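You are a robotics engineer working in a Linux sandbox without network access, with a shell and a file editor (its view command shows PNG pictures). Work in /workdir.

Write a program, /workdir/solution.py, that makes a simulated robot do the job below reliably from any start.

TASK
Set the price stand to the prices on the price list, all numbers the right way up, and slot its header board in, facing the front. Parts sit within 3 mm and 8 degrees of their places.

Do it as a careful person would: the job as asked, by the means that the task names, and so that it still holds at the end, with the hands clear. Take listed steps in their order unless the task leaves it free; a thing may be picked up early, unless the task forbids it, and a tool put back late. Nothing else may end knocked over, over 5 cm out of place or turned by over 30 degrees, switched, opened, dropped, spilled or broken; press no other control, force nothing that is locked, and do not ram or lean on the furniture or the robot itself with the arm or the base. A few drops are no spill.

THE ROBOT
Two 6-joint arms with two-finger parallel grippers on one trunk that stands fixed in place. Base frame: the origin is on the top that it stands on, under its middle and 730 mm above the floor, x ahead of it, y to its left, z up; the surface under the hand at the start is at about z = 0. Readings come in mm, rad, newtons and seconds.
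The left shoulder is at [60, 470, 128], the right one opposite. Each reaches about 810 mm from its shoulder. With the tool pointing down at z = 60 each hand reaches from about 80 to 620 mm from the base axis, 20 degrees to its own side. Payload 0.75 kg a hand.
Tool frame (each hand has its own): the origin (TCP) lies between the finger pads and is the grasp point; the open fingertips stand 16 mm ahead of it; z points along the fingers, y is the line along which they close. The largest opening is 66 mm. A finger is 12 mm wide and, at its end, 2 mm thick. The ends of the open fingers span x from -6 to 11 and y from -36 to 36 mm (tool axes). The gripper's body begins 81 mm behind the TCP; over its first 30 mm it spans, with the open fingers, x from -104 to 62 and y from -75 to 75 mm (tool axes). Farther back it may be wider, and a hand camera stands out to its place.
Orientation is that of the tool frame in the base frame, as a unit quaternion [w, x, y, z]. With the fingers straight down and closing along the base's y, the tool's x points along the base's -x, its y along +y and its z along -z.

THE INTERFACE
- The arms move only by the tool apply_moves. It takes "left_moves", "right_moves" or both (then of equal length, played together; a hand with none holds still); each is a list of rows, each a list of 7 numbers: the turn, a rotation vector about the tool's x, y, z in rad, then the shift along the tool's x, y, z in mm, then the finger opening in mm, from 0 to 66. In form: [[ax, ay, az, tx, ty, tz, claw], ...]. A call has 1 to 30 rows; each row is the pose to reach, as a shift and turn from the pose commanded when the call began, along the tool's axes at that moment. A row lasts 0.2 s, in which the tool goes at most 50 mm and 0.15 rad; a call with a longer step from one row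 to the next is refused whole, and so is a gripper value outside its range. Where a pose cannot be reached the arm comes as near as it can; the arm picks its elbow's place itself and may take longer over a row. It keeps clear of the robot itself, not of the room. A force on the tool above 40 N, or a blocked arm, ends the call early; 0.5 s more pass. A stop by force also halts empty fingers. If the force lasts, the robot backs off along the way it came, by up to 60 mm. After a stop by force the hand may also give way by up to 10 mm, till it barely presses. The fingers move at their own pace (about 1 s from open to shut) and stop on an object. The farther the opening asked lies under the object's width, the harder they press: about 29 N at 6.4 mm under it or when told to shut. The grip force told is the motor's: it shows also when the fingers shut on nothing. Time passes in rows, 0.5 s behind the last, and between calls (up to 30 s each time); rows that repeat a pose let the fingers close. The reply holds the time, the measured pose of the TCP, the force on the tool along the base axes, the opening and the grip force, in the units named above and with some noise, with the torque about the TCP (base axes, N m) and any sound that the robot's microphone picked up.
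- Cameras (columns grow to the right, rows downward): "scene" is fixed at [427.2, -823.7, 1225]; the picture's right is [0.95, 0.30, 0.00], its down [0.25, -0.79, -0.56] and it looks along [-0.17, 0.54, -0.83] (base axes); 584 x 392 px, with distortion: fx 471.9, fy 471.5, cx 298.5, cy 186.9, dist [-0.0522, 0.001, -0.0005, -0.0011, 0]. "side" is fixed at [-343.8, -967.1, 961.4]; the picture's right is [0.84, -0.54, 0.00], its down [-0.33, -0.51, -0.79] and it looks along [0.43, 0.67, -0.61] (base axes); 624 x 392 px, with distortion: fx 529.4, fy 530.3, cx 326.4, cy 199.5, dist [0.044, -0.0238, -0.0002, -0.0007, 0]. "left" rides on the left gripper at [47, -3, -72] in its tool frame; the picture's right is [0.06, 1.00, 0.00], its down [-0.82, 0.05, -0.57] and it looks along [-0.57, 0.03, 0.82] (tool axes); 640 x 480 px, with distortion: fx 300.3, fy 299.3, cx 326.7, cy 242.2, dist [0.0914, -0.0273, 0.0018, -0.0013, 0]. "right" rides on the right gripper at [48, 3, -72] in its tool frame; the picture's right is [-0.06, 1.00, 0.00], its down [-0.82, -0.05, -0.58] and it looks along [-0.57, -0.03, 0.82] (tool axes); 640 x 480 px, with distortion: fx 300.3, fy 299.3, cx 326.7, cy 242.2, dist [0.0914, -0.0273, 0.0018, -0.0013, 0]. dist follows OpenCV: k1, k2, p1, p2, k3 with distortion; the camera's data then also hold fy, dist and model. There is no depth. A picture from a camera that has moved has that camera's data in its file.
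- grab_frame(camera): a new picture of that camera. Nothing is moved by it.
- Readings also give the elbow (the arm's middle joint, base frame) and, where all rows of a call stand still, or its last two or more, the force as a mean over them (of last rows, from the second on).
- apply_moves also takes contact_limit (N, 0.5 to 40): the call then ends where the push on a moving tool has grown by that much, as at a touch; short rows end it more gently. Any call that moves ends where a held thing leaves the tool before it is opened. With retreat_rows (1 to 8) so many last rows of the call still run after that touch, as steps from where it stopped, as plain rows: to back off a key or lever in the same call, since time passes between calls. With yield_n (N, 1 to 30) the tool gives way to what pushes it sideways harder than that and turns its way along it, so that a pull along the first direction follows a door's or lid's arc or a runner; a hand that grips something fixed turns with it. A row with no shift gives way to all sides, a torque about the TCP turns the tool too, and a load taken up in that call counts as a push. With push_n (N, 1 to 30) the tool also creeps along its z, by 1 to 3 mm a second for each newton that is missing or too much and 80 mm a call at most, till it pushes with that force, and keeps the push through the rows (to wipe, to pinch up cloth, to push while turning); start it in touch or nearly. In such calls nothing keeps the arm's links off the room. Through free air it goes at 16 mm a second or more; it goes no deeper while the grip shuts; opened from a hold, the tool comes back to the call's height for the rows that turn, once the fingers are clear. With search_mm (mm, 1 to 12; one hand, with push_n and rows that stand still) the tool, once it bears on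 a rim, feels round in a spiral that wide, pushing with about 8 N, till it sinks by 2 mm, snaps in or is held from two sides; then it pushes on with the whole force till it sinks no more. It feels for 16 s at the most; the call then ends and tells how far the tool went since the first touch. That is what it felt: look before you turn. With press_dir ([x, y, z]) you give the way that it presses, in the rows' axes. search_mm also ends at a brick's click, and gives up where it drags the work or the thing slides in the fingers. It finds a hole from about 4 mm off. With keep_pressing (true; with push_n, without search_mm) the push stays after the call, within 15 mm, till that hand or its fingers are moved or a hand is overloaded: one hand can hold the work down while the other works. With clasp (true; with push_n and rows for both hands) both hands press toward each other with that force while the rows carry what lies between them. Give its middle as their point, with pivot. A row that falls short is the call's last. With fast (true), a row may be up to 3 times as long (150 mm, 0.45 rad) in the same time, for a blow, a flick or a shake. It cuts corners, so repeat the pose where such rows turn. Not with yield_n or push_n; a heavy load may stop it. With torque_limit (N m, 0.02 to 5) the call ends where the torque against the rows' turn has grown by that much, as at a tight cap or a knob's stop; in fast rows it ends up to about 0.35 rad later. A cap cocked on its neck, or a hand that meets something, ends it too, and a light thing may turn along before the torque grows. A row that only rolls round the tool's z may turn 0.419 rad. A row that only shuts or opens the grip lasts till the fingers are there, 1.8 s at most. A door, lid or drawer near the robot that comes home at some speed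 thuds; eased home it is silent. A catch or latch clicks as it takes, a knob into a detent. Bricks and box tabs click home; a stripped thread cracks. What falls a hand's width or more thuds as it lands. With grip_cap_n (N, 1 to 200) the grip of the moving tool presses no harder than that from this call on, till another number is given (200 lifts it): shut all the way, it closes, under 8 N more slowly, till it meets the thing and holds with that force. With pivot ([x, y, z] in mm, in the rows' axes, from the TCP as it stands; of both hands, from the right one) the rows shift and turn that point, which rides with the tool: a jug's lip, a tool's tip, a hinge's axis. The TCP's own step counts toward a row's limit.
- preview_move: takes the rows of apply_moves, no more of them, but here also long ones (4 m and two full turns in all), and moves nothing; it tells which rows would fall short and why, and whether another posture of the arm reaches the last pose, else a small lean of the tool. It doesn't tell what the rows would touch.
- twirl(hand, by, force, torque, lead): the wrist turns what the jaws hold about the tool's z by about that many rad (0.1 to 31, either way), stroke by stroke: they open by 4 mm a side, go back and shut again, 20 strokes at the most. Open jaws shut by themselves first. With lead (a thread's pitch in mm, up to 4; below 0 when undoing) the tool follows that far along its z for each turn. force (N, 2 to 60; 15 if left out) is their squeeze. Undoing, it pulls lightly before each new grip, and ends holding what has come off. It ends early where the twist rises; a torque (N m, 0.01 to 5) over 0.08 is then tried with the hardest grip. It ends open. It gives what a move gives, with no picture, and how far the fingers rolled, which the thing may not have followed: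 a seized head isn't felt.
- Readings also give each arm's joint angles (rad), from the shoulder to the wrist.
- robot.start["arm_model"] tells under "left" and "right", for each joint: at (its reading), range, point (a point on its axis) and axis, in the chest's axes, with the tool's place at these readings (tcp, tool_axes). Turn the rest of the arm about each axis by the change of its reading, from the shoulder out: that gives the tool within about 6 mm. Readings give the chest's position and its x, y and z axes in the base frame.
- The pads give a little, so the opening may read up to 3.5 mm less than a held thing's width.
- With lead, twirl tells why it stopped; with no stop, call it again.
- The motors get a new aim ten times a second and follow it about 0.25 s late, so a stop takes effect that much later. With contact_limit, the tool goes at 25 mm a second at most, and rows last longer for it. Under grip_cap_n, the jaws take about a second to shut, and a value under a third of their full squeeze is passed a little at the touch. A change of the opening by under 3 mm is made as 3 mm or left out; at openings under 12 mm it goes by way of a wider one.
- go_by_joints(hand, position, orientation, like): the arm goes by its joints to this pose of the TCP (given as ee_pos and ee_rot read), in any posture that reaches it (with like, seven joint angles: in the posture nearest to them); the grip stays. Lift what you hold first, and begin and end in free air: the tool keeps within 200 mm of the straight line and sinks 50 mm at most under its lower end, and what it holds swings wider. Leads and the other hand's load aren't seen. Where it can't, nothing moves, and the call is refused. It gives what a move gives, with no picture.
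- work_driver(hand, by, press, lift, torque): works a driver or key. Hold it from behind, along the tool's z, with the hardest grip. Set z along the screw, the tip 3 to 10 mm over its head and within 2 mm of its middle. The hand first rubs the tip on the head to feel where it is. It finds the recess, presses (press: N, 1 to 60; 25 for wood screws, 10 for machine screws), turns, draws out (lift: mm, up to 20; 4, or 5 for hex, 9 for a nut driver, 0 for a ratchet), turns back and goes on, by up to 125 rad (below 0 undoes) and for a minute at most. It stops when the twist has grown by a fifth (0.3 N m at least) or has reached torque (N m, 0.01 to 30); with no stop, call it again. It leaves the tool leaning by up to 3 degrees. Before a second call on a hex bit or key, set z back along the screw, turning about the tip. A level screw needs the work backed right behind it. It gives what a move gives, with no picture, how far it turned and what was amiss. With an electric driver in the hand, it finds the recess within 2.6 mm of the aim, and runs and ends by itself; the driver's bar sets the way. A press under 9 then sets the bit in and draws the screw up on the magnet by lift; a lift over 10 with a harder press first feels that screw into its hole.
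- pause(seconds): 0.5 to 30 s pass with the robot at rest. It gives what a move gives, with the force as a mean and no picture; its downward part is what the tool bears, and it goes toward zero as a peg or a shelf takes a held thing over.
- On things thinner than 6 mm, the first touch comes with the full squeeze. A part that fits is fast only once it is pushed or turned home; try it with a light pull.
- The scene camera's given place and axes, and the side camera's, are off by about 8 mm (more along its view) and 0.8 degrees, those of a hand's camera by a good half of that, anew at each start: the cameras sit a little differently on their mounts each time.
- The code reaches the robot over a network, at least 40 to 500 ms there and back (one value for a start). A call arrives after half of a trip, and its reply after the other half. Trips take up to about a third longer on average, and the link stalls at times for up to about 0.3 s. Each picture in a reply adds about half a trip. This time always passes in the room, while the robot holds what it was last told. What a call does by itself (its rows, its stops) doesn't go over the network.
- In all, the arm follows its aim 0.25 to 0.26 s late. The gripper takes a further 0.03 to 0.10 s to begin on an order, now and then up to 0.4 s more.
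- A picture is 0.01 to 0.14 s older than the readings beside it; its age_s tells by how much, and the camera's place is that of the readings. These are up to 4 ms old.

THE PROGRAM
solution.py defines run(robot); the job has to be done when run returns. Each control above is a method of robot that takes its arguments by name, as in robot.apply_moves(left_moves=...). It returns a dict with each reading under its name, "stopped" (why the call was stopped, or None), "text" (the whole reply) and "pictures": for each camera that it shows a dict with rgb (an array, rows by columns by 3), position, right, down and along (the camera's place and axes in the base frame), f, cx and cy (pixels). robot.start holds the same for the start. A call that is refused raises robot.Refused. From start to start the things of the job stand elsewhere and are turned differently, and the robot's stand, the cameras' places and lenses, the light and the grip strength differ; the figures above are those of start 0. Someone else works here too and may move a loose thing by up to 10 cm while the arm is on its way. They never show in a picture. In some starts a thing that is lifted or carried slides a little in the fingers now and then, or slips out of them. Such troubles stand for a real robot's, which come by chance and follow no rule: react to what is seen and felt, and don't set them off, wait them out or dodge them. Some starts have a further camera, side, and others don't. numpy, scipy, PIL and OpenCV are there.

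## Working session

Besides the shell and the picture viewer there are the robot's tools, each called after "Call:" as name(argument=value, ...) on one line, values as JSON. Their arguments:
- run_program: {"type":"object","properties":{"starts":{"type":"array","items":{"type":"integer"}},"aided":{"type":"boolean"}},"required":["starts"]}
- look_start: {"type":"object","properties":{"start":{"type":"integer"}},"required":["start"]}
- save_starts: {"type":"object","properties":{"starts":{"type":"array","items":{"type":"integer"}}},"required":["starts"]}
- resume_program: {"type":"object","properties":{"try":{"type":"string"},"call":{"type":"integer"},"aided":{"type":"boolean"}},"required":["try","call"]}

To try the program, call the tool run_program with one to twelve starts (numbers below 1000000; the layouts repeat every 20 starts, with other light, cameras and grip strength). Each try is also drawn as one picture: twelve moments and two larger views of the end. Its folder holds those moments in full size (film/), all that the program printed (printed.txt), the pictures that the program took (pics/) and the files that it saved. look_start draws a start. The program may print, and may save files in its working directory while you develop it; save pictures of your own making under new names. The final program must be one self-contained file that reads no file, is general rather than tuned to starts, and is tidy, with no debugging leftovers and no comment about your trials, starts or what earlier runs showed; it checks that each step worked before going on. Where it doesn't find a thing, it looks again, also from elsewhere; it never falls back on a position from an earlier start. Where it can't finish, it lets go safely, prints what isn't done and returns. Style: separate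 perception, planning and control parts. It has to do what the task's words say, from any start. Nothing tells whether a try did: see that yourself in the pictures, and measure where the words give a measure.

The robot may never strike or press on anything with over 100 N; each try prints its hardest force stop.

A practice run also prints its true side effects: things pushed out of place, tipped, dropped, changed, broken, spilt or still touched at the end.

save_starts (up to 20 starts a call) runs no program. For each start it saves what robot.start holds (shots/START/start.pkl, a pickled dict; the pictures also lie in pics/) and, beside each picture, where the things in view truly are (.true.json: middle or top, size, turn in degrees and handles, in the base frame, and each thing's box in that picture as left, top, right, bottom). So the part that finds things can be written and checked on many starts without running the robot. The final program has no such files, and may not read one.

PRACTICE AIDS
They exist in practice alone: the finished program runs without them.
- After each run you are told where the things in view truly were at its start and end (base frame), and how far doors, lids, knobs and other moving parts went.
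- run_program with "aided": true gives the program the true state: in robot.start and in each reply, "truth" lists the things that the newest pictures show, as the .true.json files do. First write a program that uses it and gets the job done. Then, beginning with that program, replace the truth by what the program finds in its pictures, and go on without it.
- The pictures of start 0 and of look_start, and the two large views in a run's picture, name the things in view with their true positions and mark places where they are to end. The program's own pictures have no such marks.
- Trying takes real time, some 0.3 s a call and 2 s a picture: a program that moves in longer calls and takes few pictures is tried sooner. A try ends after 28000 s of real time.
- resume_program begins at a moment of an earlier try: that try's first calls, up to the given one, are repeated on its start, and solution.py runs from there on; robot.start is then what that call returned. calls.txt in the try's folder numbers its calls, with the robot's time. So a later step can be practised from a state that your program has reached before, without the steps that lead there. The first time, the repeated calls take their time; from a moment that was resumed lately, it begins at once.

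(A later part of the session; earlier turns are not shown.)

```bash
cd /workdir && cat parts/25_hand.py parts/30_stand.py parts/37_list.py parts/40_world.py
```

```text
# ======================================================================
# Perception: the fingers in their own camera
# ======================================================================

TIP_REACH = 16.0
PAD_MIDDLE = 2.4


def finger_outline(side, opening):
    """A finger as its camera sees it, in the tool frame: up its inner edge, across its tip,
    down its outer edge and out along its root."""
    return np.array([(-24.2, 6.1, -44), (-2.55, 0, TIP_REACH), (7.3, 0, TIP_REACH), (7.3, 2.15, TIP_REACH),
                     (16.5, 21.4, -29), (17.5, 90, -31)]) * (1, side, 1) + (0, side * opening / 2, 0)


def cover_fingers(view, mount, opening, margin):
    """Marks the pixels that the fingers hide; `mount` is the camera's pose in the tool frame."""
    mask = np.zeros_like(view.covered)
    for side in (-1, 1):
        pixels = view.project(carry(inverse(mount), finger_outline(side, opening)))
        ends = [(pixels[-1, 0], 2000), pixels[0] + 8 * (pixels[0] - pixels[1])]
        cv2.fillPoly(mask, [np.vstack([pixels, ends]).round().astype(np.int32)], 1)
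    view.covered = cv2.dilate(mask, disc(2 * margin + 1))


def locate_fingers(views, told_mount, opening):
    """The camera's true pose in the tool frame, from what stays dark in all its pictures."""
    brightest = np.max([np.minimum(view.smooth.max(2), 110) for view in views], 0)
    still = copy.copy(views[0])
    still.smooth, still.covered = np.dstack([brightest] * 3), np.zeros_like(still.covered)
    lines = []
    for side in (-1, 1):
        root, heel, toe, rim, knee, _ = finger_outline(side, opening)
        lines += [(heel, toe, 8, PRINTED, (0, -side, 0), GREEN, [-UP]),
                  (rim, (rim + 2 * knee) / 3, 14, PRINTED, (1, 0, 0), GREEN, [-UP]),
                  (heel, (heel + 2 * root) / 3, 14, PRINTED, (0, -side, 0), GREEN, [-UP])]
    edges, guess = Edges(lines), inverse(told_mount)
    fit = max((fit_edges(still, edges, guess, spread(0.5, 6), (20, 12, 6, 3, 2), start=guess @ shift(*offset))
               for offset in grid((-6, 0, 6), (-6, 0, 6), (-4, 4))), key=lambda fit: len(fit.agreeing))
    return fit if fit.share > 0.75 else None
# ======================================================================
# Perception: the price stand
# ======================================================================

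class Stand(Shape):
    """The stand's shape. Its frame lies on the table, x along the rows and y to the back.
    Rows count from the front, columns from the units' hole."""

    NAME = "price stand"
    HALF_WIDTH, HALF_DEPTH, ROW_DEPTH, ROWS, COLUMNS = 108.0, 109.0, 48.0, 4, 4
    HEIGHTS = (16.8, 26.0, 35.2, 44.4, 56.0)
    HOLE, HOLE_DEPTH = 23.2, 8.0
    LABEL = (60.0, 24.0)
    SLOT, SLOT_DEPTH = (121.0, 6.0), 10.0
    SLOT_MOUTH = shift(0, 96, 56)
    SLOT_SEAT = raised(SLOT_MOUTH, -SLOT_DEPTH)

    def __init__(self):
        self.fronts = [row * self.ROW_DEPTH - self.HALF_DEPTH for row in range(self.ROWS + 1)]
        self.steps = [Solid.box((-self.HALF_WIDTH, front, 0), (self.HALF_WIDTH, self.HALF_DEPTH, height))
                      for front, height in zip(self.fronts, self.HEIGHTS)]
        self.screens = [(step, np.eye(4), -0.3) for step in self.steps]
        self.edges = Edges(self._outline() + self._markings())
        self.probes, self.probe_weights = self._probes()

    def mouth(self, row, column):
        """The middle of a hole's rim."""
        return shift(70 - 31 * column, self.fronts[row] + 24, self.HEIGHTS[row])

    def seat(self, hole):
        return raised(self.mouth(*hole), -self.HOLE_DEPTH)

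    def label(self, row):
        return shift(-71.5, self.fronts[row] + 20, self.HEIGHTS[row] + 0.2)

    def _outline(self):
        w, d, none = self.HALF_WIDTH, self.HALF_DEPTH, np.zeros(3)
        ridges = [((-w, -d, 0), (w, -d, 0), (0, -1, 0), -UP), ((-w, d, 0), (w, d, 0), (0, 1, 0), -UP),
                  ((-w, d, self.HEIGHTS[-1]), (w, d, self.HEIGHTS[-1]), (0, 1, 0), UP),
                  ((-w, -d, self.HEIGHTS[0]), (w, -d, self.HEIGHTS[0]), (0, -1, 0), UP)]
        for side in (-1, 1):
            ridges.append(((side * w, -d, 0), (side * w, d, 0), (side, 0, 0), -UP))
            for front, back, height in zip(self.fronts, self.fronts[1:] + [d], self.HEIGHTS):
                ridges.append(((side * w, front, height), (side * w, back, height), (side, 0, 0), UP))
        return [(a, b, round(math.dist(a, b) / 8), OUTLINE, none + one + other, BLUE - 0.6 * RED, [none + one, other])
                for a, b, one, other in ridges]

    def _markings(self):
        def patch(middle, size, spacing, inward, colour):
            return rectangle(middle[:3, 3] - (size[0] / 2, size[1] / 2, 0), (size[0], 0, 0), (0, size[1], 0),
                             spacing, inward, colour)

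        lines = patch(self.SLOT_MOUTH, self.SLOT, 7, -1, WOOD_SHADE)
        yen = [(88.9, 15, 88.9, 28.5, 4), (101.1, 15, 101.1, 28.5, 4), (95, 22, 95, 28.5, 1),
               (88.9, 28.5, 101.1, 28.5, 4), (88.9, 22, 101.1, 22, 4)]
        for row, (front, height) in enumerate(zip(self.fronts[:-1], self.HEIGHTS)):
            lines += patch(self.label(row), self.LABEL, 5, 1, GREEN)
            for column in range(self.COLUMNS - 1):
                lines += patch(self.mouth(row, column), (self.HOLE, self.HOLE), 5, -1, WOOD_SHADE)
            lines += [((x0, front + y0, height + 0.2), (x1, front + y1, height + 0.2), count, STROKE,
                       np.zeros(3), GREEN, [UP]) for x0, y0, x1, y1, count in yen]
        return lines

    def _probes(self):
        wood, paper = [grid(np.linspace(-98, 98, 9), [98], [self.HEIGHTS[-1]])], []
        for front, height in zip(self.fronts[:-1], self.HEIGHTS):
            wood += [grid([-32, 0, 35, 70], [front + 20], [height]),
                     grid(np.linspace(-98, 98, 6), [front + 2, front + 38], [height])]
            paper.append(grid([-95, -71, -48], [front + 14, front + 26], [height]))
        wood, paper = np.vstack(wood), np.vstack(paper)
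        return np.vstack([wood, paper]), np.repeat([1.0, -1.5], [len(wood), len(paper)])

    def evidence(self, view):
        return view.woodness - 0.5

    def proves(self, fit):
        marks = np.isin(self.edges.kind, (PRINTED, STROKE))
        return (marks[fit.agreeing].sum() >= max(20, 0.6 * marks[fit.visible].sum())
                and fit.share > 0.65 and len(fit.agreeing) >= 35)


STAND = Stand()
# ======================================================================
# Perception: the price list and the header board
# ======================================================================

def flattened(sights, frame, size, step):
    """The ink on a rectangle that lies round the origin of `frame`, from 0 to 1 and upright,
    taken from the sight (view, seen_as) that shows all of it best; None if none does."""
    xs, ys = (np.arange(-length / 2, length / 2, step) for length in size)
    points = grid(xs, -ys, [0]).reshape(len(xs), len(ys), 3).swapaxes(0, 1)
    options = [(view, view.project(carry(seen_as @ frame, points))) for view, seen_as in sights]
    options = [(view, pixels) for view, pixels in options if view.shows(pixels).all()]
    if not options:
        return None
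    view, pixels = max(options, key=lambda option: np.linalg.svd(
        [np.diff(option[1], axis=axis).mean((0, 1)) for axis in (0, 1)], compute_uv=False)[1])
    shade = sample(view.smooth, pixels)[..., 1]
    return np.clip(1 - shade / np.percentile(shade, 85), 0, 1)


def signature(ink, size):
    """An inked figure cut out and scaled to a standard size, and its width over its height."""
    x, y, width, height = cv2.boundingRect((ink > 0.5 * ink.max()).astype(np.uint8))
    figure = cv2.resize(ink[y:y + height, x:x + width], size, interpolation=cv2.INTER_AREA)
    return standardised(cv2.GaussianBlur(figure, (0, 0), 0.8).ravel()), width / height


def likeness(one, other):
    return one[0] @ other[0] - 0.5 * abs(math.log(one[1] / other[1]))


class PriceList(Shape):
    """The leaning card. Its frame lies on the table under its lower edge, y to the back;
    on its SHEET, y runs up the card."""

    NAME = "price list"
    HALF_WIDTH, LENGTH, LEAN = 210.5, 301.0, 30 * DEG
    SHEET = pose(turn((math.pi / 2 - LEAN, 0, 0))) @ shift(0, 4, 0)
    FACE = np.array([-0.87, 0, 0.5])
    LINES, RULE = (211.5, 168.0, 124.5, 81.0), 241.8
    DIGIT_COLUMNS, NAME_MIDDLE, NAME_SIZE = (105.5, 82.5, 59.5, 36.5), -97.0, (172.0, 40.0)

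    def __init__(self):
        across, up, face = self.SHEET[:3, :3].T
        corners = carry(self.SHEET, [(x * self.HALF_WIDTH, y, 0) for y in (0, self.LENGTH) for x in (-1, 1)])
        strokes = [(-180, self.RULE, 180, self.RULE, 40)] + [(x, y - 10, x, y + 2, 3) for y in self.LINES
                                                             for x in (160.8, 171.2)]
        self.edges = Edges(rectangle(corners[0], corners[1] - corners[0], corners[2] - corners[0], 12, 1, RED)
                           + [(*carry(self.SHEET, [(x0, y0, 0), (x1, y1, 0)]), count, STROKE, np.zeros(3), -GREEN, [face])
                              for x0, y0, x1, y1, count in strokes])
        prices = grid(self.DIGIT_COLUMNS[:3], self.LINES, [0])
        words = np.vstack([grid([-165, -145, -125, 140, 163], self.LINES, [0]), grid([-160, -100, -20], [268], [0])])
        self.probes = carry(self.SHEET, np.vstack([prices, words])).round()
        self.probe_weights = np.repeat([2.0, -1.0], [len(prices), len(words)])
        self.solid = Solid(*([low, high, high * (1, 1.5, 0)] for low, high in zip(corners[:2], corners[2:])))
        self.digits = []
        for loops in DIGIT_OUTLINES:
            canvas = np.zeros((240, 240), np.float32)
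            cv2.fillPoly(canvas, [np.round(loop * (10, -10.8) + 120).astype(np.int32) for loop in loops], 1)
            self.digits.append(signature(canvas, (14, 20)))

    def evidence(self, view):
        """Red print on white counts for, black print against."""
        ground = cv2.morphologyEx(view.smooth, cv2.MORPH_CLOSE, np.ones((21, 21))) / view.white
        white = (ground[..., 1] > 60) & (ground[..., 2] > 0.85 * ground[..., 0])
        ink = (view.smooth[..., 1] < 0.65 * ground[..., 1]) & white
        return cv2.GaussianBlur(ink * np.where(view.redness > 0.15, 1, -1).astype(np.float32), (0, 0), 4)

    def proves(self, fit):
        rule = self.edges.kind == STROKE
        return fit.share > 0.6 and len(fit.agreeing) >= 50 and rule[fit.agreeing].sum() >= 20

    def name(self, sights, line):
        ink = flattened(sights, self.SHEET @ shift(self.NAME_MIDDLE, line), self.NAME_SIZE, 1.0)
        return None if ink is None or ink.max() < 0.3 else signature(ink, (60, 14))

    def price(self, sights, line):
        """A line's digits from the units up; None unless all are clear."""
        digits = []
        for column in self.DIGIT_COLUMNS:
            ink = flattened(sights, self.SHEET @ shift(column, line), (23, 40), 0.5)
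            if ink is None:
                return None
            if (ink > 0.3).mean() < 0.08:
                break
            figure = signature(ink, (14, 20))
            scores = np.array([likeness(figure, digit) for digit in self.digits])
            if scores.max() < max(0.7, np.sort(scores)[-2] + 0.04):
                return None
            digits.append(int(scores.argmax()))
        return digits or None


def read_prices(list_sights, stand_sights):
    """The digit for each hole (row, column), by matching the stand's labels to the list's
    names; None unless everything could be read."""
    names = [LIST.name(list_sights, line) for line in LIST.LINES]
    prices = [LIST.price(list_sights, line) for line in LIST.LINES]
    labels = [flattened(stand_sights, STAND.label(row), np.subtract(STAND.LABEL, 4), 0.4) for row in range(STAND.ROWS)]
    if any(item is None for item in names + prices + labels):
        return None
    scores = np.array([[likeness(signature(label, (60, 14)), name) for name in names] for label in labels])
    rows, lines = linear_sum_assignment(-scores)
    if scores[rows, lines].min() < 0.45:
        return None
    return {(int(row), column): digit for row, line in zip(rows, lines) for column, digit in enumerate(prices[line])}


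class Board(Shape):
    """The header board. Its frame lies in the foot of its tab, y to the back."""

    NAME = "header board"
    HALF_LENGTH, HALF_THICKNESS, HEIGHT, TAB_HALF_LENGTH, TAB_HEIGHT = 80.0, 2.5, 62.0, 60.0, 12.0
    REST_HEIGHT = 8.0

    def __init__(self):
        length, thickness = self.HALF_LENGTH, self.HALF_THICKNESS
        self.solid = Solid.box((-length, -thickness, self.TAB_HEIGHT), (length, thickness, self.HEIGHT))
        self.tab = Solid.box((-self.TAB_HALF_LENGTH, -thickness, 0), (self.TAB_HALF_LENGTH, thickness, self.TAB_HEIGHT))
        self.solids = [self.solid, self.tab]
        self.holder = Solid.box((-75, -25, -self.REST_HEIGHT), (75, 25, 10))
        sheet = rectangle((2.2 - length, -thickness - 0.2, self.TAB_HEIGHT + 2.2), (155.6, 0, 0), (0, 0, 45.6), 4, 1, GREEN)
        self.edges = Edges(sheet + [(a, b, max(2, round(math.dist(a, b) / 6)), OUTLINE, one + other, GREEN, [one, other])
                                    for a, b, one, other in self.solid.ridges() if max(a[2], b[2]) > self.TAB_HEIGHT])
        face, foot = grid(np.linspace(-72, 72, 9), [-3], [18, 37, 56]), grid(np.linspace(-70, 70, 9), [-16], [10])
        self.probes, self.probe_weights = np.vstack([face, foot]), np.repeat([1.0, -2.0], [len(face), len(foot)])

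    def evidence(self, view):
        return view.creaminess - view.woodness

    def proves(self, fit):
        sides = np.bincount(self.edges.group[fit.agreeing], minlength=4)[:4]
        return fit.share > 0.75 and sides[:2].min() >= 12 and sides[2:].max() >= 6


LIST, BOARD = PriceList(), Board()
# ======================================================================
# Perception: a map of the table, estimated together with the arms' errors
# ======================================================================

class ArmModel:
    """Where an arm's tool and camera truly are at given joint readings. The errors are
    six joint offsets, a twist of the arm's foot and a twist of its hand."""

    SIZE = 18

    def __init__(self, kinematics, mount):
        self.kinematics, self.mount = kinematics, mount
        self.shoulder = pose(None, kinematics.shoulder)
        self.set_errors(np.zeros(self.SIZE))
        self.stiffness = np.diag(1 / np.repeat([0.06, 0.06, 0.015, 5, 0.02, 3], 3) ** 2)
        for waist, lift, bend, roll in grid((-0.8, 0.8), (0.0, 0.6), (1.0, 1.7), (-1.5, 1.5)):
            tool, slopes = self.slopes(np.array([waist, lift - 0.9, bend, 0, 2.47 - lift - bend, roll]))
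            fingertip = (adjoint(inverse(tool)) @ slopes)[3:] / 25
            self.stiffness += fingertip.T @ fingertip

    def set_errors(self, errors):
        self.errors = errors
        self.foot = self.shoulder @ twist(errors[6:12]) @ inverse(self.shoulder)
        self.hand = twist(errors[12:])
        self.from_foot, self.from_hand = inverse(self.foot), inverse(self.hand)

    def tool(self, angles):
        return self.foot @ self.kinematics.tool(angles + self.errors[:6]) @ self.hand

    def angles(self, tool):
        return self.kinematics.solve(self.from_foot @ tool @ self.from_hand) - self.errors[:6]

    def slopes(self, angles):
        """The tool's pose, and its twist in the base frame per unit of each error."""
        tool, points, axes = self.kinematics.chain(angles + self.errors[:6])
        tool = self.foot @ tool @ self.hand
        joints = adjoint(self.foot) @ np.hstack([axes, np.cross(points, axes)]).T
        return tool, np.hstack([joints, adjoint(self.shoulder), adjoint(tool)])


ON_TABLE = spread((0.05, 0.05, 60), (500, 500, 0.1))
VIEW_DOUBT = spread(0.2, 0.8)
FIT_DOUBT = spread(0.1, 0.2)


@dataclass(eq=False)
class Thing:
    """A thing on the table. Its kind is a block's digit or a name; `leeway` is the
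    covariance with which it may lie off the pose `rest`."""
    kind: object
    rest: np.ndarray
    leeway: np.ndarray

    def __post_init__(self):
        self.place, self.present = self.rest, True


@dataclass(eq=False)
class Shot:
    """What one picture showed, as (thing, pose in the camera's frame, information)."""
    model: ArmModel
    angles: np.ndarray
    sightings: list = field(default_factory=list)
    slip: np.ndarray = field(default_factory=lambda: np.zeros(6))

    @property
    def tool(self):
        return self.model.tool(self.angles) @ twist(self.slip)

    @property
    def camera(self):
        return self.tool @ self.model.mount

    def add(self, thing, fit):
        information = np.linalg.solve(np.eye(6) + fit.information @ FIT_DOUBT, fit.information)
        self.sightings.append((thing, fit.seen_as, information))


def levelled(frame, height=0.0):
    return flat_pose(frame[0, 3], frame[1, 3], yaw_of(frame), height)


class World:
    """A least-squares estimate of all things' places and both arms' errors."""

    GATE = 30.0

    def __init__(self, models):
        self.models, self.things, self.shots = models, [], []
        self.adjust()

    def _columns(self):
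        columns, start = {}, 0
        for item, size in [(model, model.SIZE) for model in self.models] + [(thing, 6) for thing in self.things]:
            columns[item], start = np.arange(start, start + size), start + size
        return columns, start

    def _equations(self, shot):
        """A shot's normal equations, with the slip of its own camera solved out."""
        tool, slopes = shot.model.slopes(shot.angles)
        to_camera = inverse(tool @ twist(shot.slip) @ shot.model.mount)
        moves = np.hstack([adjoint(tool), slopes])
        count = len(shot.sightings)
        jacobian = np.hstack([np.vstack([-adjoint(inverse(thing.place)) @ moves for thing, _, _ in shot.sightings]),
                              np.eye(6 * count)]).reshape(count, 6, -1)
        misses = np.array([untwist(inverse(seen_as) @ to_camera @ thing.place) for thing, seen_as, _ in shot.sightings])
        information = np.array([sighting[2] for sighting in shot.sightings])
        stiffness, weights, own = np.linalg.inv(VIEW_DOUBT), np.ones(count), jacobian[..., :6]
        for _ in range(3):
            weighted = (information * weights[:, None, None] @ own).reshape(-1, 6).T
            loose = np.linalg.solve(weighted @ own.reshape(-1, 6) + 1e-3 * stiffness, -weighted @ misses.ravel())
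            left = misses + own @ loose
            weights = 1 / (1 + np.einsum("ki,kij,kj->k", left, information, left) / 25)
        weighted = (information * weights[:, None, None] @ jacobian).reshape(6 * count, -1).T
        matrix, pull = weighted @ jacobian.reshape(6 * count, -1), -weighted @ misses.ravel()
        pull[:6] -= stiffness @ shot.slip
        slip = np.linalg.solve(matrix[:6, :6] + stiffness, np.column_stack([pull[:6], matrix[:6, 6:]]))
        return matrix[6:, 6:] - matrix[6:, :6] @ slip[:, 1:], pull[6:] - matrix[6:, :6] @ slip[:, 0], slip

    def adjust(self, rounds=1):
        self.columns, size = self._columns()
        for _ in range(rounds):
            matrix, pull, slips = np.zeros((size, size)), np.zeros(size), []
            parts = [(self.columns[model], model.stiffness, -model.stiffness @ model.errors) for model in self.models]
            for thing in self.things:
                stiffness = np.linalg.inv(thing.leeway)
                parts.append((self.columns[thing], stiffness, stiffness @ untwist(inverse(thing.place) @ thing.rest)))
            for shot in self.shots:
                if shot.sightings:
                    columns = np.concatenate([self.columns[shot.model]] + [self.columns[s[0]] for s in shot.sightings])
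                    *part, slip = self._equations(shot)
                    parts.append((columns, *part))
                    slips.append((shot, columns, slip))
            for columns, part_matrix, part_pull in parts:
                matrix[np.ix_(columns, columns)] += part_matrix
                pull[columns] += part_pull
            self.covariance = np.linalg.inv(matrix)
            step = self.covariance @ pull
            for model in self.models:
                model.set_errors(model.errors + step[self.columns[model]])
            for thing in self.things:
                thing.place = thing.place @ twist(step[self.columns[thing]])
            for shot, columns, slip in slips:
                shot.slip = shot.slip + slip[:, 0] - slip[:, 1:] @ step[columns]

    def camera_doubt(self, shot):
        """The covariance of a shot's camera, before what it shows is taken into account."""
        tool, slopes = shot.model.slopes(shot.angles)
        slopes, columns = adjoint(inverse(tool @ shot.model.mount)) @ slopes, self.columns[shot.model]
        return slopes @ self.covariance[np.ix_(columns, columns)] @ slopes.T + 4 * VIEW_DOUBT

    def enter(self, shot, finds):
        """Maps finds (kind, Fit); each joins a known thing that it can well be."""
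        known = [thing for thing in self.things if thing.present]
        new = [Thing(kind, levelled(shot.camera @ fit.seen_as), ON_TABLE) for kind, fit in finds]
        for thing, (_, fit) in zip(new, finds):
            shot.add(thing, fit)
        self.things += new
        self.adjust(2)
        pairs = [(one, other) for one in new for other in known
                 if one.kind == other.kind and close(one.place, other.place, 50, 20)]
        same = max((self._pairing(pairs, first) for first in pairs), key=lambda result: result[0], default=(0, {}))[1]
        shot.sightings = [(same.get(thing, thing), *rest) for thing, *rest in shot.sightings]
        self.things = [thing for thing in self.things if thing not in same]
        self.adjust()
        return [same.get(thing, thing) for thing in new]

    def _pairing(self, pairs, first):
        """Takes the `first` pair to be one thing, then ever the pair that fits best."""
        difference = np.zeros((len(pairs), 3, len(self.covariance)))
        for rows, (one, other) in zip(difference, pairs):
            rows[:, self.columns[one][2:5]], rows[:, self.columns[other][2:5]] = np.eye(3), -np.eye(3)
        difference = difference.reshape(3 * len(pairs), -1)
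        doubt = difference @ self.covariance @ difference.T + np.diag(np.tile([1.5 * DEG, 1, 1], len(pairs)) ** 2)
        gaps = np.concatenate([untwist(inverse(other.place) @ one.place)[2:5] for one, other in pairs])
        rows = {pair: slice(3 * k, 3 * k + 3) for k, pair in enumerate(pairs)}
        merit, same, choices = 0.0, {}, [first]
        while choices:
            misfits = [gaps[rows[pair]] @ np.linalg.solve(doubt[rows[pair], rows[pair]], gaps[rows[pair]])
                       for pair in choices]
            if min(misfits) > self.GATE:
                break
            one, other = choices[np.argmin(misfits)]
            merit, same[one], taken = merit + self.GATE - min(misfits), other, rows[one, other]
            gain = doubt[:, taken] @ np.linalg.inv(doubt[taken, taken])
            gaps, doubt = gaps - gain @ gaps[taken], doubt - gain @ doubt[taken]
            choices = [(one, other) for one, other in pairs if one not in same and other not in same.values()]
        return merit, same
```

```bash
cd /workdir && cat parts/36_blocks.py parts/45_scene.py; head -c 1200 parts/35_glyphs.py
```

```text
class BlockShape:
    """A number block. Its frame lies in its foot, y toward the high back edge; the digit
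    is printed on the sloping top, with a red line along the low front edge."""

    HALF, FRONT, BACK, CHAMFER = 11.0, 23.0, 32.0, 1.5
    SLOPE = (BACK - FRONT) / (2 * HALF)
    LINE = np.array([(-7, -9.15), (7, -9.15), (7, -7.85), (-7, -7.85)])
    MIDDLE = np.array([0, 0, 14.0])

    def __init__(self):
        top = self.on_top(self.HALF * np.array([(-1, -1), (1, -1), (1, 1), (-1, 1)])) - 0.2 * UP
        foot = top * (1, 1, 0)
        self.solid = Solid(foot, top)
        body = [(a, b, 8, kind, np.zeros(3), RED, [one, other])
                for a, b, one, other in Solid(foot + self.CHAMFER * UP, top).ridges() for kind in (OUTLINE, CREASE)]
        self.plain_edges = Edges(body)
        self.edges = [Edges(body + self._print_lines(loops + [self.LINE])) for loops in DIGIT_OUTLINES]
        self.spots = grid(np.linspace(-8.75, 8.75, 26), np.linspace(-9.8, 9.8, 29))
        self.prints = {blur: np.array([self._drawn(loops + [self.LINE], blur) for loops in DIGIT_OUTLINES])
                       for blur in (0.45, 0.9)}
        self.line_print = self._drawn([self.LINE], 0.8)
        inks = np.array([self._drawn(loops, 0.45) for loops in DIGIT_OUTLINES])
        self.ink_middle = (inks @ self.spots / inks.sum(1, keepdims=True)).mean(0)

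    def on_top(self, spots):
        height = (self.FRONT + self.BACK) / 2 + self.SLOPE * spots[..., 1:] + 0.2
        return np.concatenate([spots, height], -1)

    def _print_lines(self, loops):
        normal, lines = self.solid.normals[1], []
        for loop in map(self.on_top, loops):
            for a, b in zip(loop, np.roll(loop, -1, 0)):
                if norm(b - a) > 1.25:
                    lines.append((a, b, max(1, round(norm(b - a) / 2.2)), PRINTED,
                                  unit(np.cross(b - a, normal)), GREEN, [normal]))
        return lines

    def _drawn(self, loops, blur):
        canvas = np.zeros((240, 240), np.float32)
        cv2.fillPoly(canvas, [np.round(loop * 10 + 120).astype(np.int32) for loop in loops], 1)
        return sample(cv2.GaussianBlur(canvas, (0, 0), 10 * blur), self.spots * 10 + 120)

    def read(self, view, seen_as):
        """How well each digit matches the print on a block's top."""
        pixels = view.project(carry(seen_as, self.on_top(self.spots)))
        shown = view.shows(pixels)
        if shown.mean() < 0.7:
            return np.zeros(10)
        shade = sample(view.smooth, pixels[shown])[:, 1]
        light = np.column_stack([np.ones(shown.sum()), self.spots[shown]])
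        bright = shade > np.median(shade)
        ink = -shade / np.maximum(light @ np.linalg.lstsq(light[bright], shade[bright], rcond=None)[0], 1)
        return np.max([standardised(prints[:, shown]) @ standardised(ink) for prints in self.prints.values()], 0)

    def _ink_marks(self, view):
        """Where dark marks of a digit's size on a pale ground would lie on a block's top."""
        red = view.smooth[..., 0]
        ground = cv2.morphologyEx(view.smooth, cv2.MORPH_CLOSE, np.ones((15, 15)))
        pale = (ground[..., 0] > 60) & (ground[..., 1] > 0.78 * ground[..., 0])
        ink = ((red < 0.6 * ground[..., 0]) & pale & (view.covered == 0)).astype(np.uint8)
        _, _, stats, middles = cv2.connectedComponentsWithStats(ink)
        big = stats[:, cv2.CC_STAT_AREA] > 25
        return middles[1:][big[1:]], stats[1:, cv2.CC_STAT_AREA][big[1:]]

    def find(self, view, floor=0.0):
        """Upright blocks on a level `floor`, as (digit, how well it matches, Fit)."""
        marks, areas = self._ink_marks(view)
        found = []
        for mark, area in zip(marks, areas):
            spot, right, below = view.at_height([mark, mark + (1, 0), mark + (0, 1)],
                                                floor + self.on_top(self.ink_middle)[2])
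            pixel_area = norm(np.cross(right - spot, below - spot))
            if 18 < area * pixel_area < 190 and pixel_area < 2.2:
                block = self._identify(view, spot)
                if block and all(norm((block[2].seen_as - other[2].seen_as)[:3, 3]) > 15 for other in found):
                    found.append(block)
        return found

    def track(self, view, digit, guess, doubt, starts=(np.eye(4),), screens=()):
        """Fits a block near the pose `guess` in the camera's frame; None if it isn't there."""
        best = None
        for start in starts:
            fit = fit_edges(view, self.edges[digit], guess, doubt, (8, 5, 3, 2), screens, guess @ start)
            if len(fit.agreeing) >= 30 and fit.share > (best.share if best else 0.6):
                best = fit
                if fit.share > 0.85:
                    break
        return best

    def _identify(self, view, spot):
        to_camera, top = inverse(view.camera), self.on_top(self.spots)

        def likeness(trials):
            poses = [to_camera @ flat_pose(*spot[:2], yaw, spot[2]) @ shift(*-self.on_top(self.ink_middle + (x, y)))
                     for yaw, x, y in trials]
            colours = sample(view.smooth, view.project(np.array([carry(trial, top) for trial in poses])))
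            digits = standardised(-colours[..., 1]) @ standardised(self.prints[0.9]).T
            line = standardised(colours[..., 0] - colours[..., 1]) @ standardised(self.line_print)
            return poses, digits + 0.3 * line[:, None]

        yaws = np.arange(0, 360, 8) * DEG
        rough = likeness(grid(yaws, [0], [0]))[1].max(1)
        peaks = np.flatnonzero((rough >= np.roll(rough, 1)) & (rough > np.roll(rough, -1)) & (rough > 0.4))
        best = None
        for peak in sorted(peaks, key=lambda k: -rough[k])[:3]:
            poses, scores = likeness(grid(yaws[peak] + np.array([-6, 0, 6]) * DEG, (-0.8, 0, 0.8), (-1.2, 0, 1.2)))
            trial, digit = np.unravel_index(scores.argmax(), scores.shape)
            if scores.max() < 0.62:
                continue
            fit = Fit(poses[trial], None, None, None)
            for reaches in ((3, 2), (2,)):
                fit = fit_edges(view, self.edges[digit], poses[trial], spread((4, 4, 8), (10, 10, 12)), reaches,
                                start=fit.seen_as)
                matches = self.read(view, fit.seen_as)
                digit = int(matches.argmax())
            if matches[digit] > 0.86 and fit.share > 0.7 and (best is None or matches[digit] > best[1]):
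                best = (digit, matches[digit], fit)
        return best


BLOCK = BlockShape()
class Scene:
    """What is known of the table: the map, the pictures behind it, and the work done so far."""

    LEEWAY = {STAND: ON_TABLE, BOARD: spread((1, 0.2, 60), (500, 500, 0.3))}

    def __init__(self, models):
        self.world = World(models)
        self.sights = []
        self.fixtures = {}
        self.list_place = None
        self.seated = {}
        self.holder_place = None

    @property
    def stand(self):
        return self.fixtures[STAND].place

    @property
    def blocks(self):
        return [thing for thing in self.world.things if thing.present and not isinstance(thing.kind, Shape)]

    def views(self, count=0):
        """The latest pictures, with the best estimate of where they were taken from."""
        for view, shot in self.sights[-count:]:
            view.camera = shot.camera
        return [view for view, _ in self.sights[-count:]]

    def solids(self, but=()):
        """All that stands on the table, as (solid, pose)."""
        solids = [(BLOCK.solid, thing.place) for thing in self.blocks if thing not in but]
        if STAND in self.fixtures:
            solids += [(BLOCK.solid, self.stand @ STAND.seat(hole)) for hole in self.seated if hole not in but]
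            solids += [(step, self.stand) for step in STAND.steps if STAND not in but]
        if BOARD in self.fixtures and BOARD not in but:
            solids.append((BOARD.solid, self.fixtures[BOARD].place))
        for solid, place in ((BOARD.holder, self.holder_place), (LIST.solid, self.list_place)):
            if place is not None:
                solids.append((solid, place))
        return solids

    def screens(self, but=(), held=()):
        return [(solid, place, 1.0) for solid, place in self.solids(but) + list(held)]

    def take_in(self, view, shot, held=()):
        """Adds a picture to the map; `held` are the solids in the hand."""
        self.world.shots.append(shot)
        self.sights = self.sights[-23:] + [(view, shot)]
        view.camera = shot.camera
        doubt = self.world.camera_doubt(shot)
        for shape in list(self.fixtures):
            self._follow(shape, view, shot, doubt, held)
        self.world.adjust()
        view.camera = shot.camera
        finds = []
        for digit, _, fit in BLOCK.find(view):
            place = view.camera @ fit.seen_as
            height_doubt = math.sqrt(doubt_of(fit.seen_as, doubt)[5, 5]) + (norm(fit.seen_as[:3, 3]) / 150) ** 2
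            if abs(place[2, 3]) < 1.5 + 3 * height_doubt and tilt_of(place) < 14 * DEG and not self.on_stand(place):
                finds.append((digit, fit))
        seen = self.world.enter(shot, finds)
        view.camera = shot.camera
        for thing in self.blocks:
            if thing not in seen and any(close(thing.place, other.place, 20, 180) for other in seen):
                thing.present = False
        return seen

    def on_stand(self, place):
        return STAND in self.fixtures and np.abs(carry(inverse(self.stand), place[:3, 3])[:2]).max() < STAND.HALF_DEPTH

    def _follow(self, shape, view, shot, camera_doubt, held):
        """Sights a fixture again; if it has been shifted, it is mapped anew."""
        thing = self.fixtures[shape]
        guess = inverse(view.camera) @ thing.place
        doubt = doubt_of(guess, camera_doubt)
        fit = shape.track(view, thing.place, doubt + spread((0.1, 0.1, 1.5), (3, 3, 0.1)), (12, 8, 4, 2),
                          self.screens([shape], held))
        if fit is None or fit.share < 0.75:
            return
        miss = untwist(inverse(guess) @ fit.seen_as)
        if miss @ np.linalg.solve(doubt + np.linalg.inv(fit.information + np.eye(6) * 1e-2), miss) > 40:
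            thing = self.map_anew(shape, view.camera @ fit.seen_as)
        shot.add(thing, fit)

    def map_anew(self, shape, place):
        if shape in self.fixtures:
            self.fixtures[shape].present = False
        self.fixtures[shape] = Thing(shape, levelled(place, shape.REST_HEIGHT), self.LEEWAY[shape])
        self.world.things.append(self.fixtures[shape])
        if shape is BOARD:
            self.holder_place = self.fixtures[shape].place
        return self.fixtures[shape]

    def find(self, shape, count=0):
        """Looks for a large thing anywhere in the latest pictures."""
        views, screens = self.views(count), self.screens([shape]) if shape is not LIST else ()
        trials = [[shape.track(view, place, spread((1.5, 1.5, 4), (9, 9, 4)), (16, 10, 6, 3, 2), screens)
                   for view in views] for place in shape.candidates(views, 3)]
        fits = max(trials, key=lambda fits: sum(len(fit.agreeing) * fit.share ** 6 for fit in fits if fit), default=[])
        good = [(view, shot, fit) for (view, shot), fit in zip(self.sights[-count:], fits) if fit and fit.share > 0.8]
        if sum(len(fit.agreeing) for _, _, fit in good) < 70:
            return False
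        view, _, fit = max(good, key=lambda sight: len(sight[2].agreeing) / norm(sight[2].seen_as[:3, 3]))
        place = view.camera @ fit.seen_as
        if shape is LIST:
            self.list_place = levelled(place)
            return True
        thing = self.map_anew(shape, place)
        for view, shot, fit in good:
            if close(view.camera @ fit.seen_as, place, 15, 6):
                shot.add(thing, fit)
        self.world.adjust(3)
        return True

    def prices(self):
        views = self.views()
        fits = [(view, LIST.track(view, self.list_place, spread(1.5, 6), (12, 6, 3, 2))) for view in views]
        return read_prices([(view, fit.seen_as) for view, fit in fits if fit and fit.share > 0.75],
                           [(view, seen_as) for view, shot in self.sights
                            for thing, seen_as, _ in shot.sightings if thing.kind is STAND])

    def as_last_seen(self, thing):
        """A thing's place according to the latest picture alone; None if it isn't in it."""
        shot = self.sights[-1][1]
        for other, seen_as, information in shot.sightings:
            if other is thing:
                miss = untwist(inverse(thing.place) @ shot.camera @ seen_as)
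                stiffness = np.linalg.inv(spread((0.3, 0.3, 1), (1.5, 1.5, 0.7)))
                return thing.place @ twist(np.linalg.solve(information + stiffness, information @ miss))
        return None

    def block_in_hole(self, hole, digit):
        """Whether the latest picture shows this digit seated in the hole."""
        view, stand = self.sights[-1][0], self.as_last_seen(self.fixtures[STAND])
        if stand is None:
            return False
        seat = stand @ STAND.seat(hole)
        screens = [(solid, inverse(seat) @ place, 0.0) for solid, place in self.solids([hole])
                   if solid is BLOCK.solid] + [(Solid.box((-60, -60, 0), (60, 60, STAND.HOLE_DEPTH)), np.eye(4), 1.0)]
        fit = BLOCK.track(view, digit, inverse(view.camera) @ seat, spread(3, 3), screens=screens)
        return (fit is not None and close(view.camera @ fit.seen_as, seat, 2.2, 5)
                and BLOCK.read(view, fit.seen_as).argmax() == digit)
# ======================================================================
# Perception: the number blocks
# ======================================================================

# Outlines of the digits 0 to 9 on a block as seen from above, in tenths of a mm.
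DIGIT_OUTLINES = [[np.array([point.split(",") for point in loop.split()], float) / 10 for loop in text.split("/")]
                  for text in (
    "7,86 -20,84 -36,76 -50,54 -54,32 -54,-2 -46,-34 -31,-52 -8,-59 13,-57 31,-48 44,-29 50,-4 48,37 42,61 27,79 "
    "/ -7,66 6,66 15,58 20,42 22,18 18,-23 12,-34 0,-39 -12,-38 -18,-32 -24,-21 -26,-3 -26,26 -24,49 -18,60",
    "-13,84 -44,64 -48,59 -48,53 -43,46 -18,61 -13,60 -10,57 -10,-36 -16,-40 -45,-41 -49,-44 -48,-54 -41,-59 "
    "52,-58 55,-52 53,-42 24,-40 18,-32 18,81 11,86",
    "-36,78 -50,63 -53,53 -51,47 -27,47 -16,62 2,66 16,58 20,51 18,36 6,21 -21,0 -46,-24 -55,-41 -54,-57 -44,-60 "
    "48,-59 52,-52 52,-43 49,-39 -16,-38 -18,-34 -10,-22 28,8 42,24 48,42 48,57 44,67 33,78 22,83 6,86 -16,85",
    "-23,84 -44,71 -51,59 -52,52 -45,48 -30,48 -18,62 -9,66 4,66 14,61 20,47 16,35 4,26 -15,24 -18,14 -14,6 6,4 "
    "16,-2 22,-10 22,-25 15,-34 4,-38 -16,-36 -33,-19 -54,-21
```

```bash
cd /workdir && cat parts/50_planning.py parts/60_control.py
```

```text
# ======================================================================
# Planning: room for the hand, grips and paths
# ======================================================================

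def finger_solid(side):
    return Solid(*([(x, side * y, z) for x, y in ((x0, y0), (x1, y0), (x1, y1), (x0, y1))]
                   for x0, x1, y0, y1, z in ((-2.6, 7.4, 0, 2.2, TIP_REACH), (-31, 33, 6, 37, -66))))


FINGERS = {side: finger_solid(side) for side in (-1, 1)}
HAND_BODY = [Solid.box((-28, -80, -115), (28, 80, -68)), Solid.box((25, -15, -102), (64, 15, -72)),
             Solid(*([(x, y, z) for x, z in ((-30, -95), (-97, -92), (-124, -135), (-85, -160), (-30, -160))]
                     for y in (-30, 30))),
             Solid.box((-42, -42, -240), (42, 42, -112))]
FOREARM = Solid.box((-30, -42, -36), (330, 42, 36))
BODY_MARGIN = 7.0
OPEN = 66.0
ROBOT_BODY = [(solid, np.eye(4)) for solid in (Solid.octagon(48, 95), Solid.box((-80, -30, 95), (28, 30, 500)))]
ROBOT_BODY += [(Solid.octagon(*size), shift(60, y, 0)) for size in ((106, 9), (78, 85), (60, 170)) for y in (-470, 470)]


def hand_solids(tool, opening):
    """The hand's parts as (solid, pose, the extra room it wants)."""
    return ([(FINGERS[side], tool @ shift(0, side * opening / 2, 0), 0.0) for side in FINGERS]
            + [(solid, tool, BODY_MARGIN) for solid in HAND_BODY])


def forearm_solid(model, tool):
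    _, points, axes = model.kinematics.chain(model.angles(tool))
    return FOREARM, pose(np.column_stack([axes[3], axes[2], np.cross(axes[3], axes[2])]), points[2]), BODY_MARGIN


class Room:
    """The obstacles above the table."""

    AMPLE = 25.0

    def __init__(self, solids):
        self.solids = solids + ROBOT_BODY
        self.middles = np.array([carry(place, solid.middle) for solid, place in self.solids])
        self.radii = np.array([solid.radius for solid, _ in self.solids])
        self.inverses = [inverse(place) for _, place in self.solids]

    def clearance(self, parts, table=True):
        """The least distance of some parts (solid, pose, margin) from the obstacles and the table."""
        least = self.AMPLE
        for part, place, margin in parts:
            if table:
                least = min(least, carry(place, part.corners)[:, 2].min() - margin)
            to_part = inverse(place)
            for k in np.flatnonzero(part.distance(carry(to_part, self.middles)) - self.radii - margin < least):
                solid, where = self.solids[k]
                relative = self.inverses[k] @ place
                if (carry(relative, part.corners) @ solid.normals.T - solid.offsets).min(0).max() - margin < least:
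                    least = min(least, solid.distance(carry(relative, part.wire)).min() - margin,
                                part.distance(carry(to_part @ where, solid.wire)).min() - margin)
        return least


def strain(model, tool, least_slack=16):
    """A cost that rises as the arm nears the ends of its range; infinite beyond them."""
    kinematics, angles = model.kinematics, model.angles(tool)
    slack = kinematics.slack(angles)
    play = min((angles - kinematics.limits[:, 0]).min(), (kinematics.limits[:, 1] - angles).min(), angles[4] - 0.25)
    if slack < least_slack or play < least_slack / 200:
        return math.inf
    return max(0, 1 - slack / 60) ** 2 + max(0, 1 - play / 0.35) ** 2


def downward(yaw, lean=0.0):
    """The tool pointing down with its camera on the side opposite to `yaw`; a lean
    turns the fingers toward the camera's side."""
    return pose(turn((0, 0, yaw)) @ turn((0, math.pi + lean, 0)))


def lean_of(tool):
    return math.pi - tilt_of(tool)


@dataclass(eq=False)
class Hold:
    """A way to hold a thing: the tool's pose in its frame, and how much worse than the best it is."""
    tool: np.ndarray
    cost: float


@dataclass
class Grip:
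    """A hold that an arm can take, or let go of, at some place."""
    model: ArmModel
    hold: Hold
    opening: float
    cost: float


BLOCK_HOLDS = [Hold(shift(0, 0, 14 + 6.5 * math.cos(lean)) @ downward(quarter * math.pi / 2, lean)
                    @ shift(-PAD_MIDDLE, 0, -11), 0.6 * (quarter % 2))
               for quarter in range(4) for lean in np.arange(-180, 180, 7.5) * DEG]
TAKING, LEAVING = (42, 35, 29), (34, 29)


def grips(models, room, place, holds, openings, strict=True):
    """All grips that are in reach and have room at a thing's place, the best first. Plans are
    made with strict margins, so that they still hold after a closer look."""
    found, (most_lean, slack, least_room) = [], (54, 16, 1.0) if strict else (68, 6, -1.0)
    for hold in holds:
        tool = place @ hold.tool
        if lean_of(tool) > most_lean * DEG:
            continue
        strains = [strain(model, tool, slack) for model in models]
        strains = [cost + strain(model, raised(tool, 50), slack / 2) if cost < math.inf else cost
                   for model, cost in zip(models, strains)]
        if min(strains) == math.inf:
            continue
        for opening in openings:
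            clearance = room.clearance(hand_solids(tool, opening))
            if clearance > (least_room if opening == openings[-1] else 3.0):
                cost = hold.cost + (lean_of(tool) / 0.6) ** 2 + (openings[0] - opening) / 20 + 0.5 / max(clearance, 1)
                found += [Grip(model, hold, opening, cost + extra)
                          for model, extra in zip(models, strains) if extra < math.inf]
                break
    return sorted(found, key=lambda grip: grip.cost)


@dataclass
class Transfer:
    """One carry. With `via`, it ends at that place on the table instead of the goal."""
    take: Grip
    leave: Grip
    cost: float
    via: np.ndarray = None


def direct_transfer(takes, leaves):
    matching = {(grip.model, grip.hold): grip for grip in leaves}
    return min((Transfer(take, leave, take.cost + leave.cost) for take in takes
                if (leave := matching.get((take.model, take.hold)))), key=lambda plan: plan.cost, default=None)


def free_spots(room):
    """Places on the table that have room for a block, and the cost of using each."""
    spots = []
    for x, y in grid(np.arange(120, 441, 32), np.arange(-320, 321, 32)):
        clearance = room.clearance([(Solid.box((-16, -16, 0), (16, 16, 30)), flat_pose(x, y, 0, 0), 0.0)], table=False)
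        if clearance > 12:
            spots.append((x, y, (room.AMPLE - clearance) / 20))
    return spots


def relayed_transfer(room, place, takes, leaves):
    """The best carry to a place on the table from which the block can go straight to its goal."""
    options = []
    for x, y, spot_cost in free_spots(room):
        spot_cost += math.dist((x, y), place[:2, 3]) / 1000
        for yaw in np.arange(0, 360, 45) * DEG:
            options.append((spot_cost, flat_pose(x, y, yaw)))
    vias = np.array([via for _, via in options])
    costs = np.array([cost for cost, _ in options])
    for side in (takes, leaves):
        costs = costs + np.min([grip.cost + rough_cost(grip.model, vias @ grip.hold.tool) for grip in side], 0,
                               initial=math.inf)
    best = None
    for k in np.argsort(costs)[:60]:
        if costs[k] >= (best.cost - 0.3 if best else math.inf):
            break
        legs = [direct_transfer(side[:12], grips(list({grip.model for grip in side[:12]}), room, vias[k],
                                                 {grip.hold for grip in side[:12]}, openings))
                for side, openings in ((takes, LEAVING), (leaves, TAKING))]
        if all(legs):
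            cost = legs[0].cost + legs[1].cost + options[k][0]
            if best is None or cost < best.cost:
                best = Transfer(legs[0].take, legs[0].leave, cost, vias[k])
    return best


def rough_cost(model, tools):
    """The cost of lean and stretch for many tool poses at once."""
    kinematics = model.kinematics
    wrists = tools[:, :3, 3] - tools[:, :3, :3] @ kinematics.hand
    slack = kinematics.upper + kinematics.fore - norm(wrists - kinematics.shoulder, axis=1)
    lean = np.arccos(np.clip(-tools[:, 2, 2], -1, 1))
    return np.where((slack > 25) & (lean < 54 * DEG), (lean / 0.6) ** 2 + 2 * np.maximum(0, 1 - slack / 65) ** 2, math.inf)


def sweep(model, start, end):
    """Tool poses from start to end: the TCP goes straight, and the wrist turns as its joints allow."""
    first, last = model.angles(start), model.angles(end)
    count = 1 + int(max(math.dist(start[:3, 3], end[:3, 3]) / 20, np.abs(last - first).max() / 0.12))
    tools = []
    for part in np.arange(1, count + 1) / count:
        turned = model.tool(first + part * (last - first))
        tools.append(pose(turned[:3, :3], (1 - part) * start[:3, 3] + part * end[:3, 3]))
    return tools


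def within_reach(model, tool):
    """The pose, drawn toward the shoulder if the arm would have to be fully stretched."""
    inward = unit((model.kinematics.shoulder - tool[:3, 3]) * (1, 1, 0))
    for _ in range(40):
        if model.kinematics.slack(model.angles(tool)) >= 7:
            break
        tool = shift(*(4 * inward)) @ tool
    return tool


def plan_path(model, room, start, end, parts_at):
    """The lowest clear path up, across and down; `parts_at` gives the moving solids at a tool pose."""
    needed = min(14.0, max(room.clearance(parts_at(end)) - 2, 3.0))
    lowest = min(start[2, 3], end[2, 3])
    turning_place = (290, math.copysign(190, model.kinematics.shoulder[1]))
    options = [(lowest + rise, False) for rise in (0, 15, 30, 45, 60, 80, 110)] + [(max(lowest, z), True) for z in (150, 220)]
    for height, detour in options:
        stops = [within_reach(model, raised(tool, max(0, height - tool[2, 3]))) for tool in (start, end)]
        if detour:
            stops[1:1] = [pose(tool[:3, :3], (*turning_place, height)) for tool in (start, end)]
        across = [tool for one, other in zip(stops, stops[1:]) for tool in sweep(model, one, other)]
        if all(room.clearance(parts_at(tool)) >= needed and strain(model, tool, 2) < math.inf for tool in across):
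            return sweep(model, start, stops[0]) + across + sweep(model, stops[-1], end)
    return None


def viewpoint(model, room, now, target, sight, distance, spot=(0, -0.42, 1)):
    """A tool pose from which the camera has `target` near the line of sight `spot`, looking
    as nearly along `sight` as the arm allows; None if there is none."""
    ray = model.mount[:3, :3] @ unit(np.array(spot, float))
    options = []
    for yaw, lean, side in grid(np.arange(0, 360, 30), (-50, -35, -20, -5, 10, 25), (-25, 0, 25)) * DEG:
        turned = downward(yaw, lean) @ pose(turn((side, 0, 0)))
        tool = shift(*target) @ turned @ shift(*-(model.mount[:3, 3] + distance * ray))
        off = math.acos(np.clip(turned[:3, :3] @ ray @ sight, -1, 1))
        options.append(((off / 0.4) ** 2 + lean_of(tool) ** 2 + 0.3 * apart(tool, now)[1], tool))
    for cost, tool in sorted(options, key=lambda option: option[0]):
        if cost < 8 and strain(model, tool) < 0.6 and room.clearance(hand_solids(tool, OPEN)) > 20:
            return tool
    return None
# ======================================================================
# Control: one arm with its gripper and camera
# ======================================================================

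class Setback(Exception):
    """A step didn't work, so it is time to look and plan again."""


class Dropped(Setback):
    """The load has left the fingers."""


class Stuck(Exception):
    """The job can't go on."""


@dataclass
class Load:
    """What a hand holds: a block's digit or the board, its pose in the tool frame and its width."""
    kind: object
    in_hand: np.ndarray
    width: float

    def solids(self, tool):
        return [(solid, tool @ self.in_hand) for solid in (BOARD.solids if self.kind is BOARD else [BLOCK.solid])]


class Hand:
    """Brings the true tool to wanted poses. The soft joints trail their command by their
    sag and by a band of friction, so each is led by that much in the way it has to go."""

    SAG = np.array([0, 21 / 550, 10 / 290, 0, 0, 0]) / 1000
    DRAG = np.array([0, 14 / 550, 0, 0, 0, 0]) / 1000
    FRICTION = np.array([4.5, 0.5, 7, 2.5, 2.5, 5]) / 1000

    def __init__(self, robot, side):
        self.robot, self.side = robot, side
        self.kinematics = Kinematics(robot.start["arm_model"][side], robot.start["chest position"][2])
        self._read(robot.start)
        self.told_mount = inverse(self.reading) @ View(robot.start["pictures"][side]).told
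        self.model = ArmModel(self.kinematics, self.told_mount)
        self.white = np.ones(3, np.float32)
        self.slip = np.eye(4)
        self.ways, self.bias = np.zeros(6), np.zeros(6)
        self.opening, self.load = OPEN, None
        self.aim = self.kinematics.tool(self.angles + self._bands(self.angles)[0])
        self.aim_is_known = False

    @property
    def tool(self):
        return self.model.tool(self.angles) @ self.slip

    def solids(self, tool, opening=0.0):
        """Forearm, hand and load with the tool at some pose."""
        held = [(*part, 0.0) for part in self.load.solids(tool)] if self.load else []
        return hand_solids(tool, max(self.width, opening)) + [forearm_solid(self.model, tool)] + held

    def _read(self, reply):
        by_joints = self.kinematics.tool(self.kinematics.from_readings(reply[f"{self.side}_joint angles"]))
        self.reading = pose(by_joints[:3, :3], reply[f"{self.side}_ee_pos"])
        self.angles = self.kinematics.solve(self.reading)
        self.width = reply[f"{self.side}_gripper_width"]
        return reply

    def _bands(self, angles):
        """The middle and the half width of the band in which each joint trails its command."""
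        _, points, axes = self.kinematics.chain(angles)
        levers = (np.cross(points[4] - points, UP) * axes).sum(1)
        return levers * self.SAG, self.FRICTION + np.abs(levers) * self.DRAG

    def restate_aim(self):
        """Rows count from the commanded pose, so that is set outright when it is in doubt."""
        if not self.aim_is_known:
            x, y, z, w = Rotation.from_matrix(self.aim[:3, :3]).as_quat().tolist()
            with suppress(self.robot.Refused):
                self.robot.go_by_joints(hand=self.side, position=self.aim[:3, 3].tolist(), orientation=[w, x, y, z])
                self.aim_is_known = True
            self._read(self.robot.pause(seconds=0.5))

    def _play(self, aims, **limits):
        """Commands a row of poses; False if the robot stopped on the way."""
        steps, stopped = [], False
        for one, other in zip([self.aim] + aims, aims):
            distance, angle = apart(one, other)
            count = 1 + int(max(distance / 45, angle / 0.145))
            steps += [between(one, other, (k + 1) / count) for k in range(count)]
        while steps and not stopped:
            part, steps = steps[:30], steps[30:]
            rows = [[*untwist(inverse(self.aim) @ aim).tolist(), float(self.opening)] for aim in part]
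            stopped = self._read(self.robot.apply_moves(**{f"{self.side}_moves": rows}, **limits))["stopped"]
            self.aim = part[-1] if not stopped else min(
                [self.aim] + part, key=lambda aim: np.dot(apart(aim, self.reading), (1, 100)))
        if stopped:
            self.aim_is_known = False
            self._read(self.robot.pause(seconds=1.0))
        if self.load and self.width < 0.5 * self.load.width:
            self.load = None
            raise Dropped
        return not stopped

    def _learn(self, before):
        """Corrects the bands by how far the joints trail after a move from the angles `before`."""
        sag, band = self._bands(self.angles)
        lag, moved = self.kinematics.solve(self.aim) - self.angles - sag, self.angles - before
        self.bias += 0.55 * (np.abs(moved) > 0.005) * (lag - np.sign(moved) * band - self.bias)
        self.bias = np.clip(self.bias, lag - band, lag + band)
        self.ways = (lag - self.bias) / band

    def follow(self, tools, **limits):
        """Moves the true tool through some poses and eases it to rest at the last."""
        path = [self.angles] + [self.model.angles(tool @ inverse(self.slip)) for tool in tools]
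        path[-1:] = [path[-1] + part * (path[-2] - path[-1]) for part in (0.4, 0.12, 0, 0)]
        aims, turned_at, ways = [], self.angles, self.ways
        for angles in path[1:]:
            moving = (np.abs(angles - turned_at) > 0.002) | ((angles - turned_at) * ways > 0)
            ways = np.where(moving, np.sign(angles - turned_at), ways)
            turned_at = np.where(moving, angles, turned_at)
            sag, band = self._bands(angles)
            aims.append(self.kinematics.tool(angles + sag + ways * band))
        arrived, self.bias = self._play(aims, **limits), np.zeros(6)
        self._learn(path[-min(len(path), 7)])
        return arrived

    def steer(self, tool, **limits):
        """A short, exact shift down and sideways. It keeps the commanded turn, since small
        changes of that come out unevenly, and seeks the shift that drags the joints into place."""
        start, aims, aim, angles = self.tool[:3, 3], [], self.aim, self.angles
        way = np.minimum(tool[:3, 3] - start, (math.inf, math.inf, 0))
        sag, band = self._bands(angles)
        for part in (0.3, 0.65, 0.9, 1):
            for _ in range(9):
                free = self.kinematics.solve(aim) - sag - self.bias
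                dragged = np.clip(angles, free - band, free + band)
                aim = shift(*0.6 * (start + part * way - (self.model.tool(dragged) @ self.slip)[:3, 3])) @ aim
            aims.append(aim)
            angles = dragged
        before, arrived = self.angles, self._play(aims + [aim], **limits)
        self._learn(before)
        return arrived

    def home_in(self, tool, height):
        """Comes down to some height right above a pose."""
        self.follow([raised(tool, height + rest) for rest in (20, 15, 10)])
        self.steer(raised(tool, height))

    def press_to(self, tool, **limits):
        """Goes down to a pose, a second time if it falls short; returns how far above it the tool stays."""
        if self.steer(tool, **limits) and self.tool[2, 3] > tool[2, 3] + 1.5:
            self.steer(tool, **limits)
        return self.tool[2, 3] - tool[2, 3]

    def rise(self, height):
        return self.follow([raised(self.tool, part) for part in np.linspace(3, height, 1 + int(height / 9))])

    def set_fingers(self, opening):
        self.opening, self.load = opening, None
        self._play([self.aim] * 4)

    def photograph(self):
        view = View(self.robot.grab_frame(camera=self.side)["pictures"][self.side])
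        return view, Shot(self.model, self.kinematics.solve(view.told @ inverse(self.told_mount)))
```

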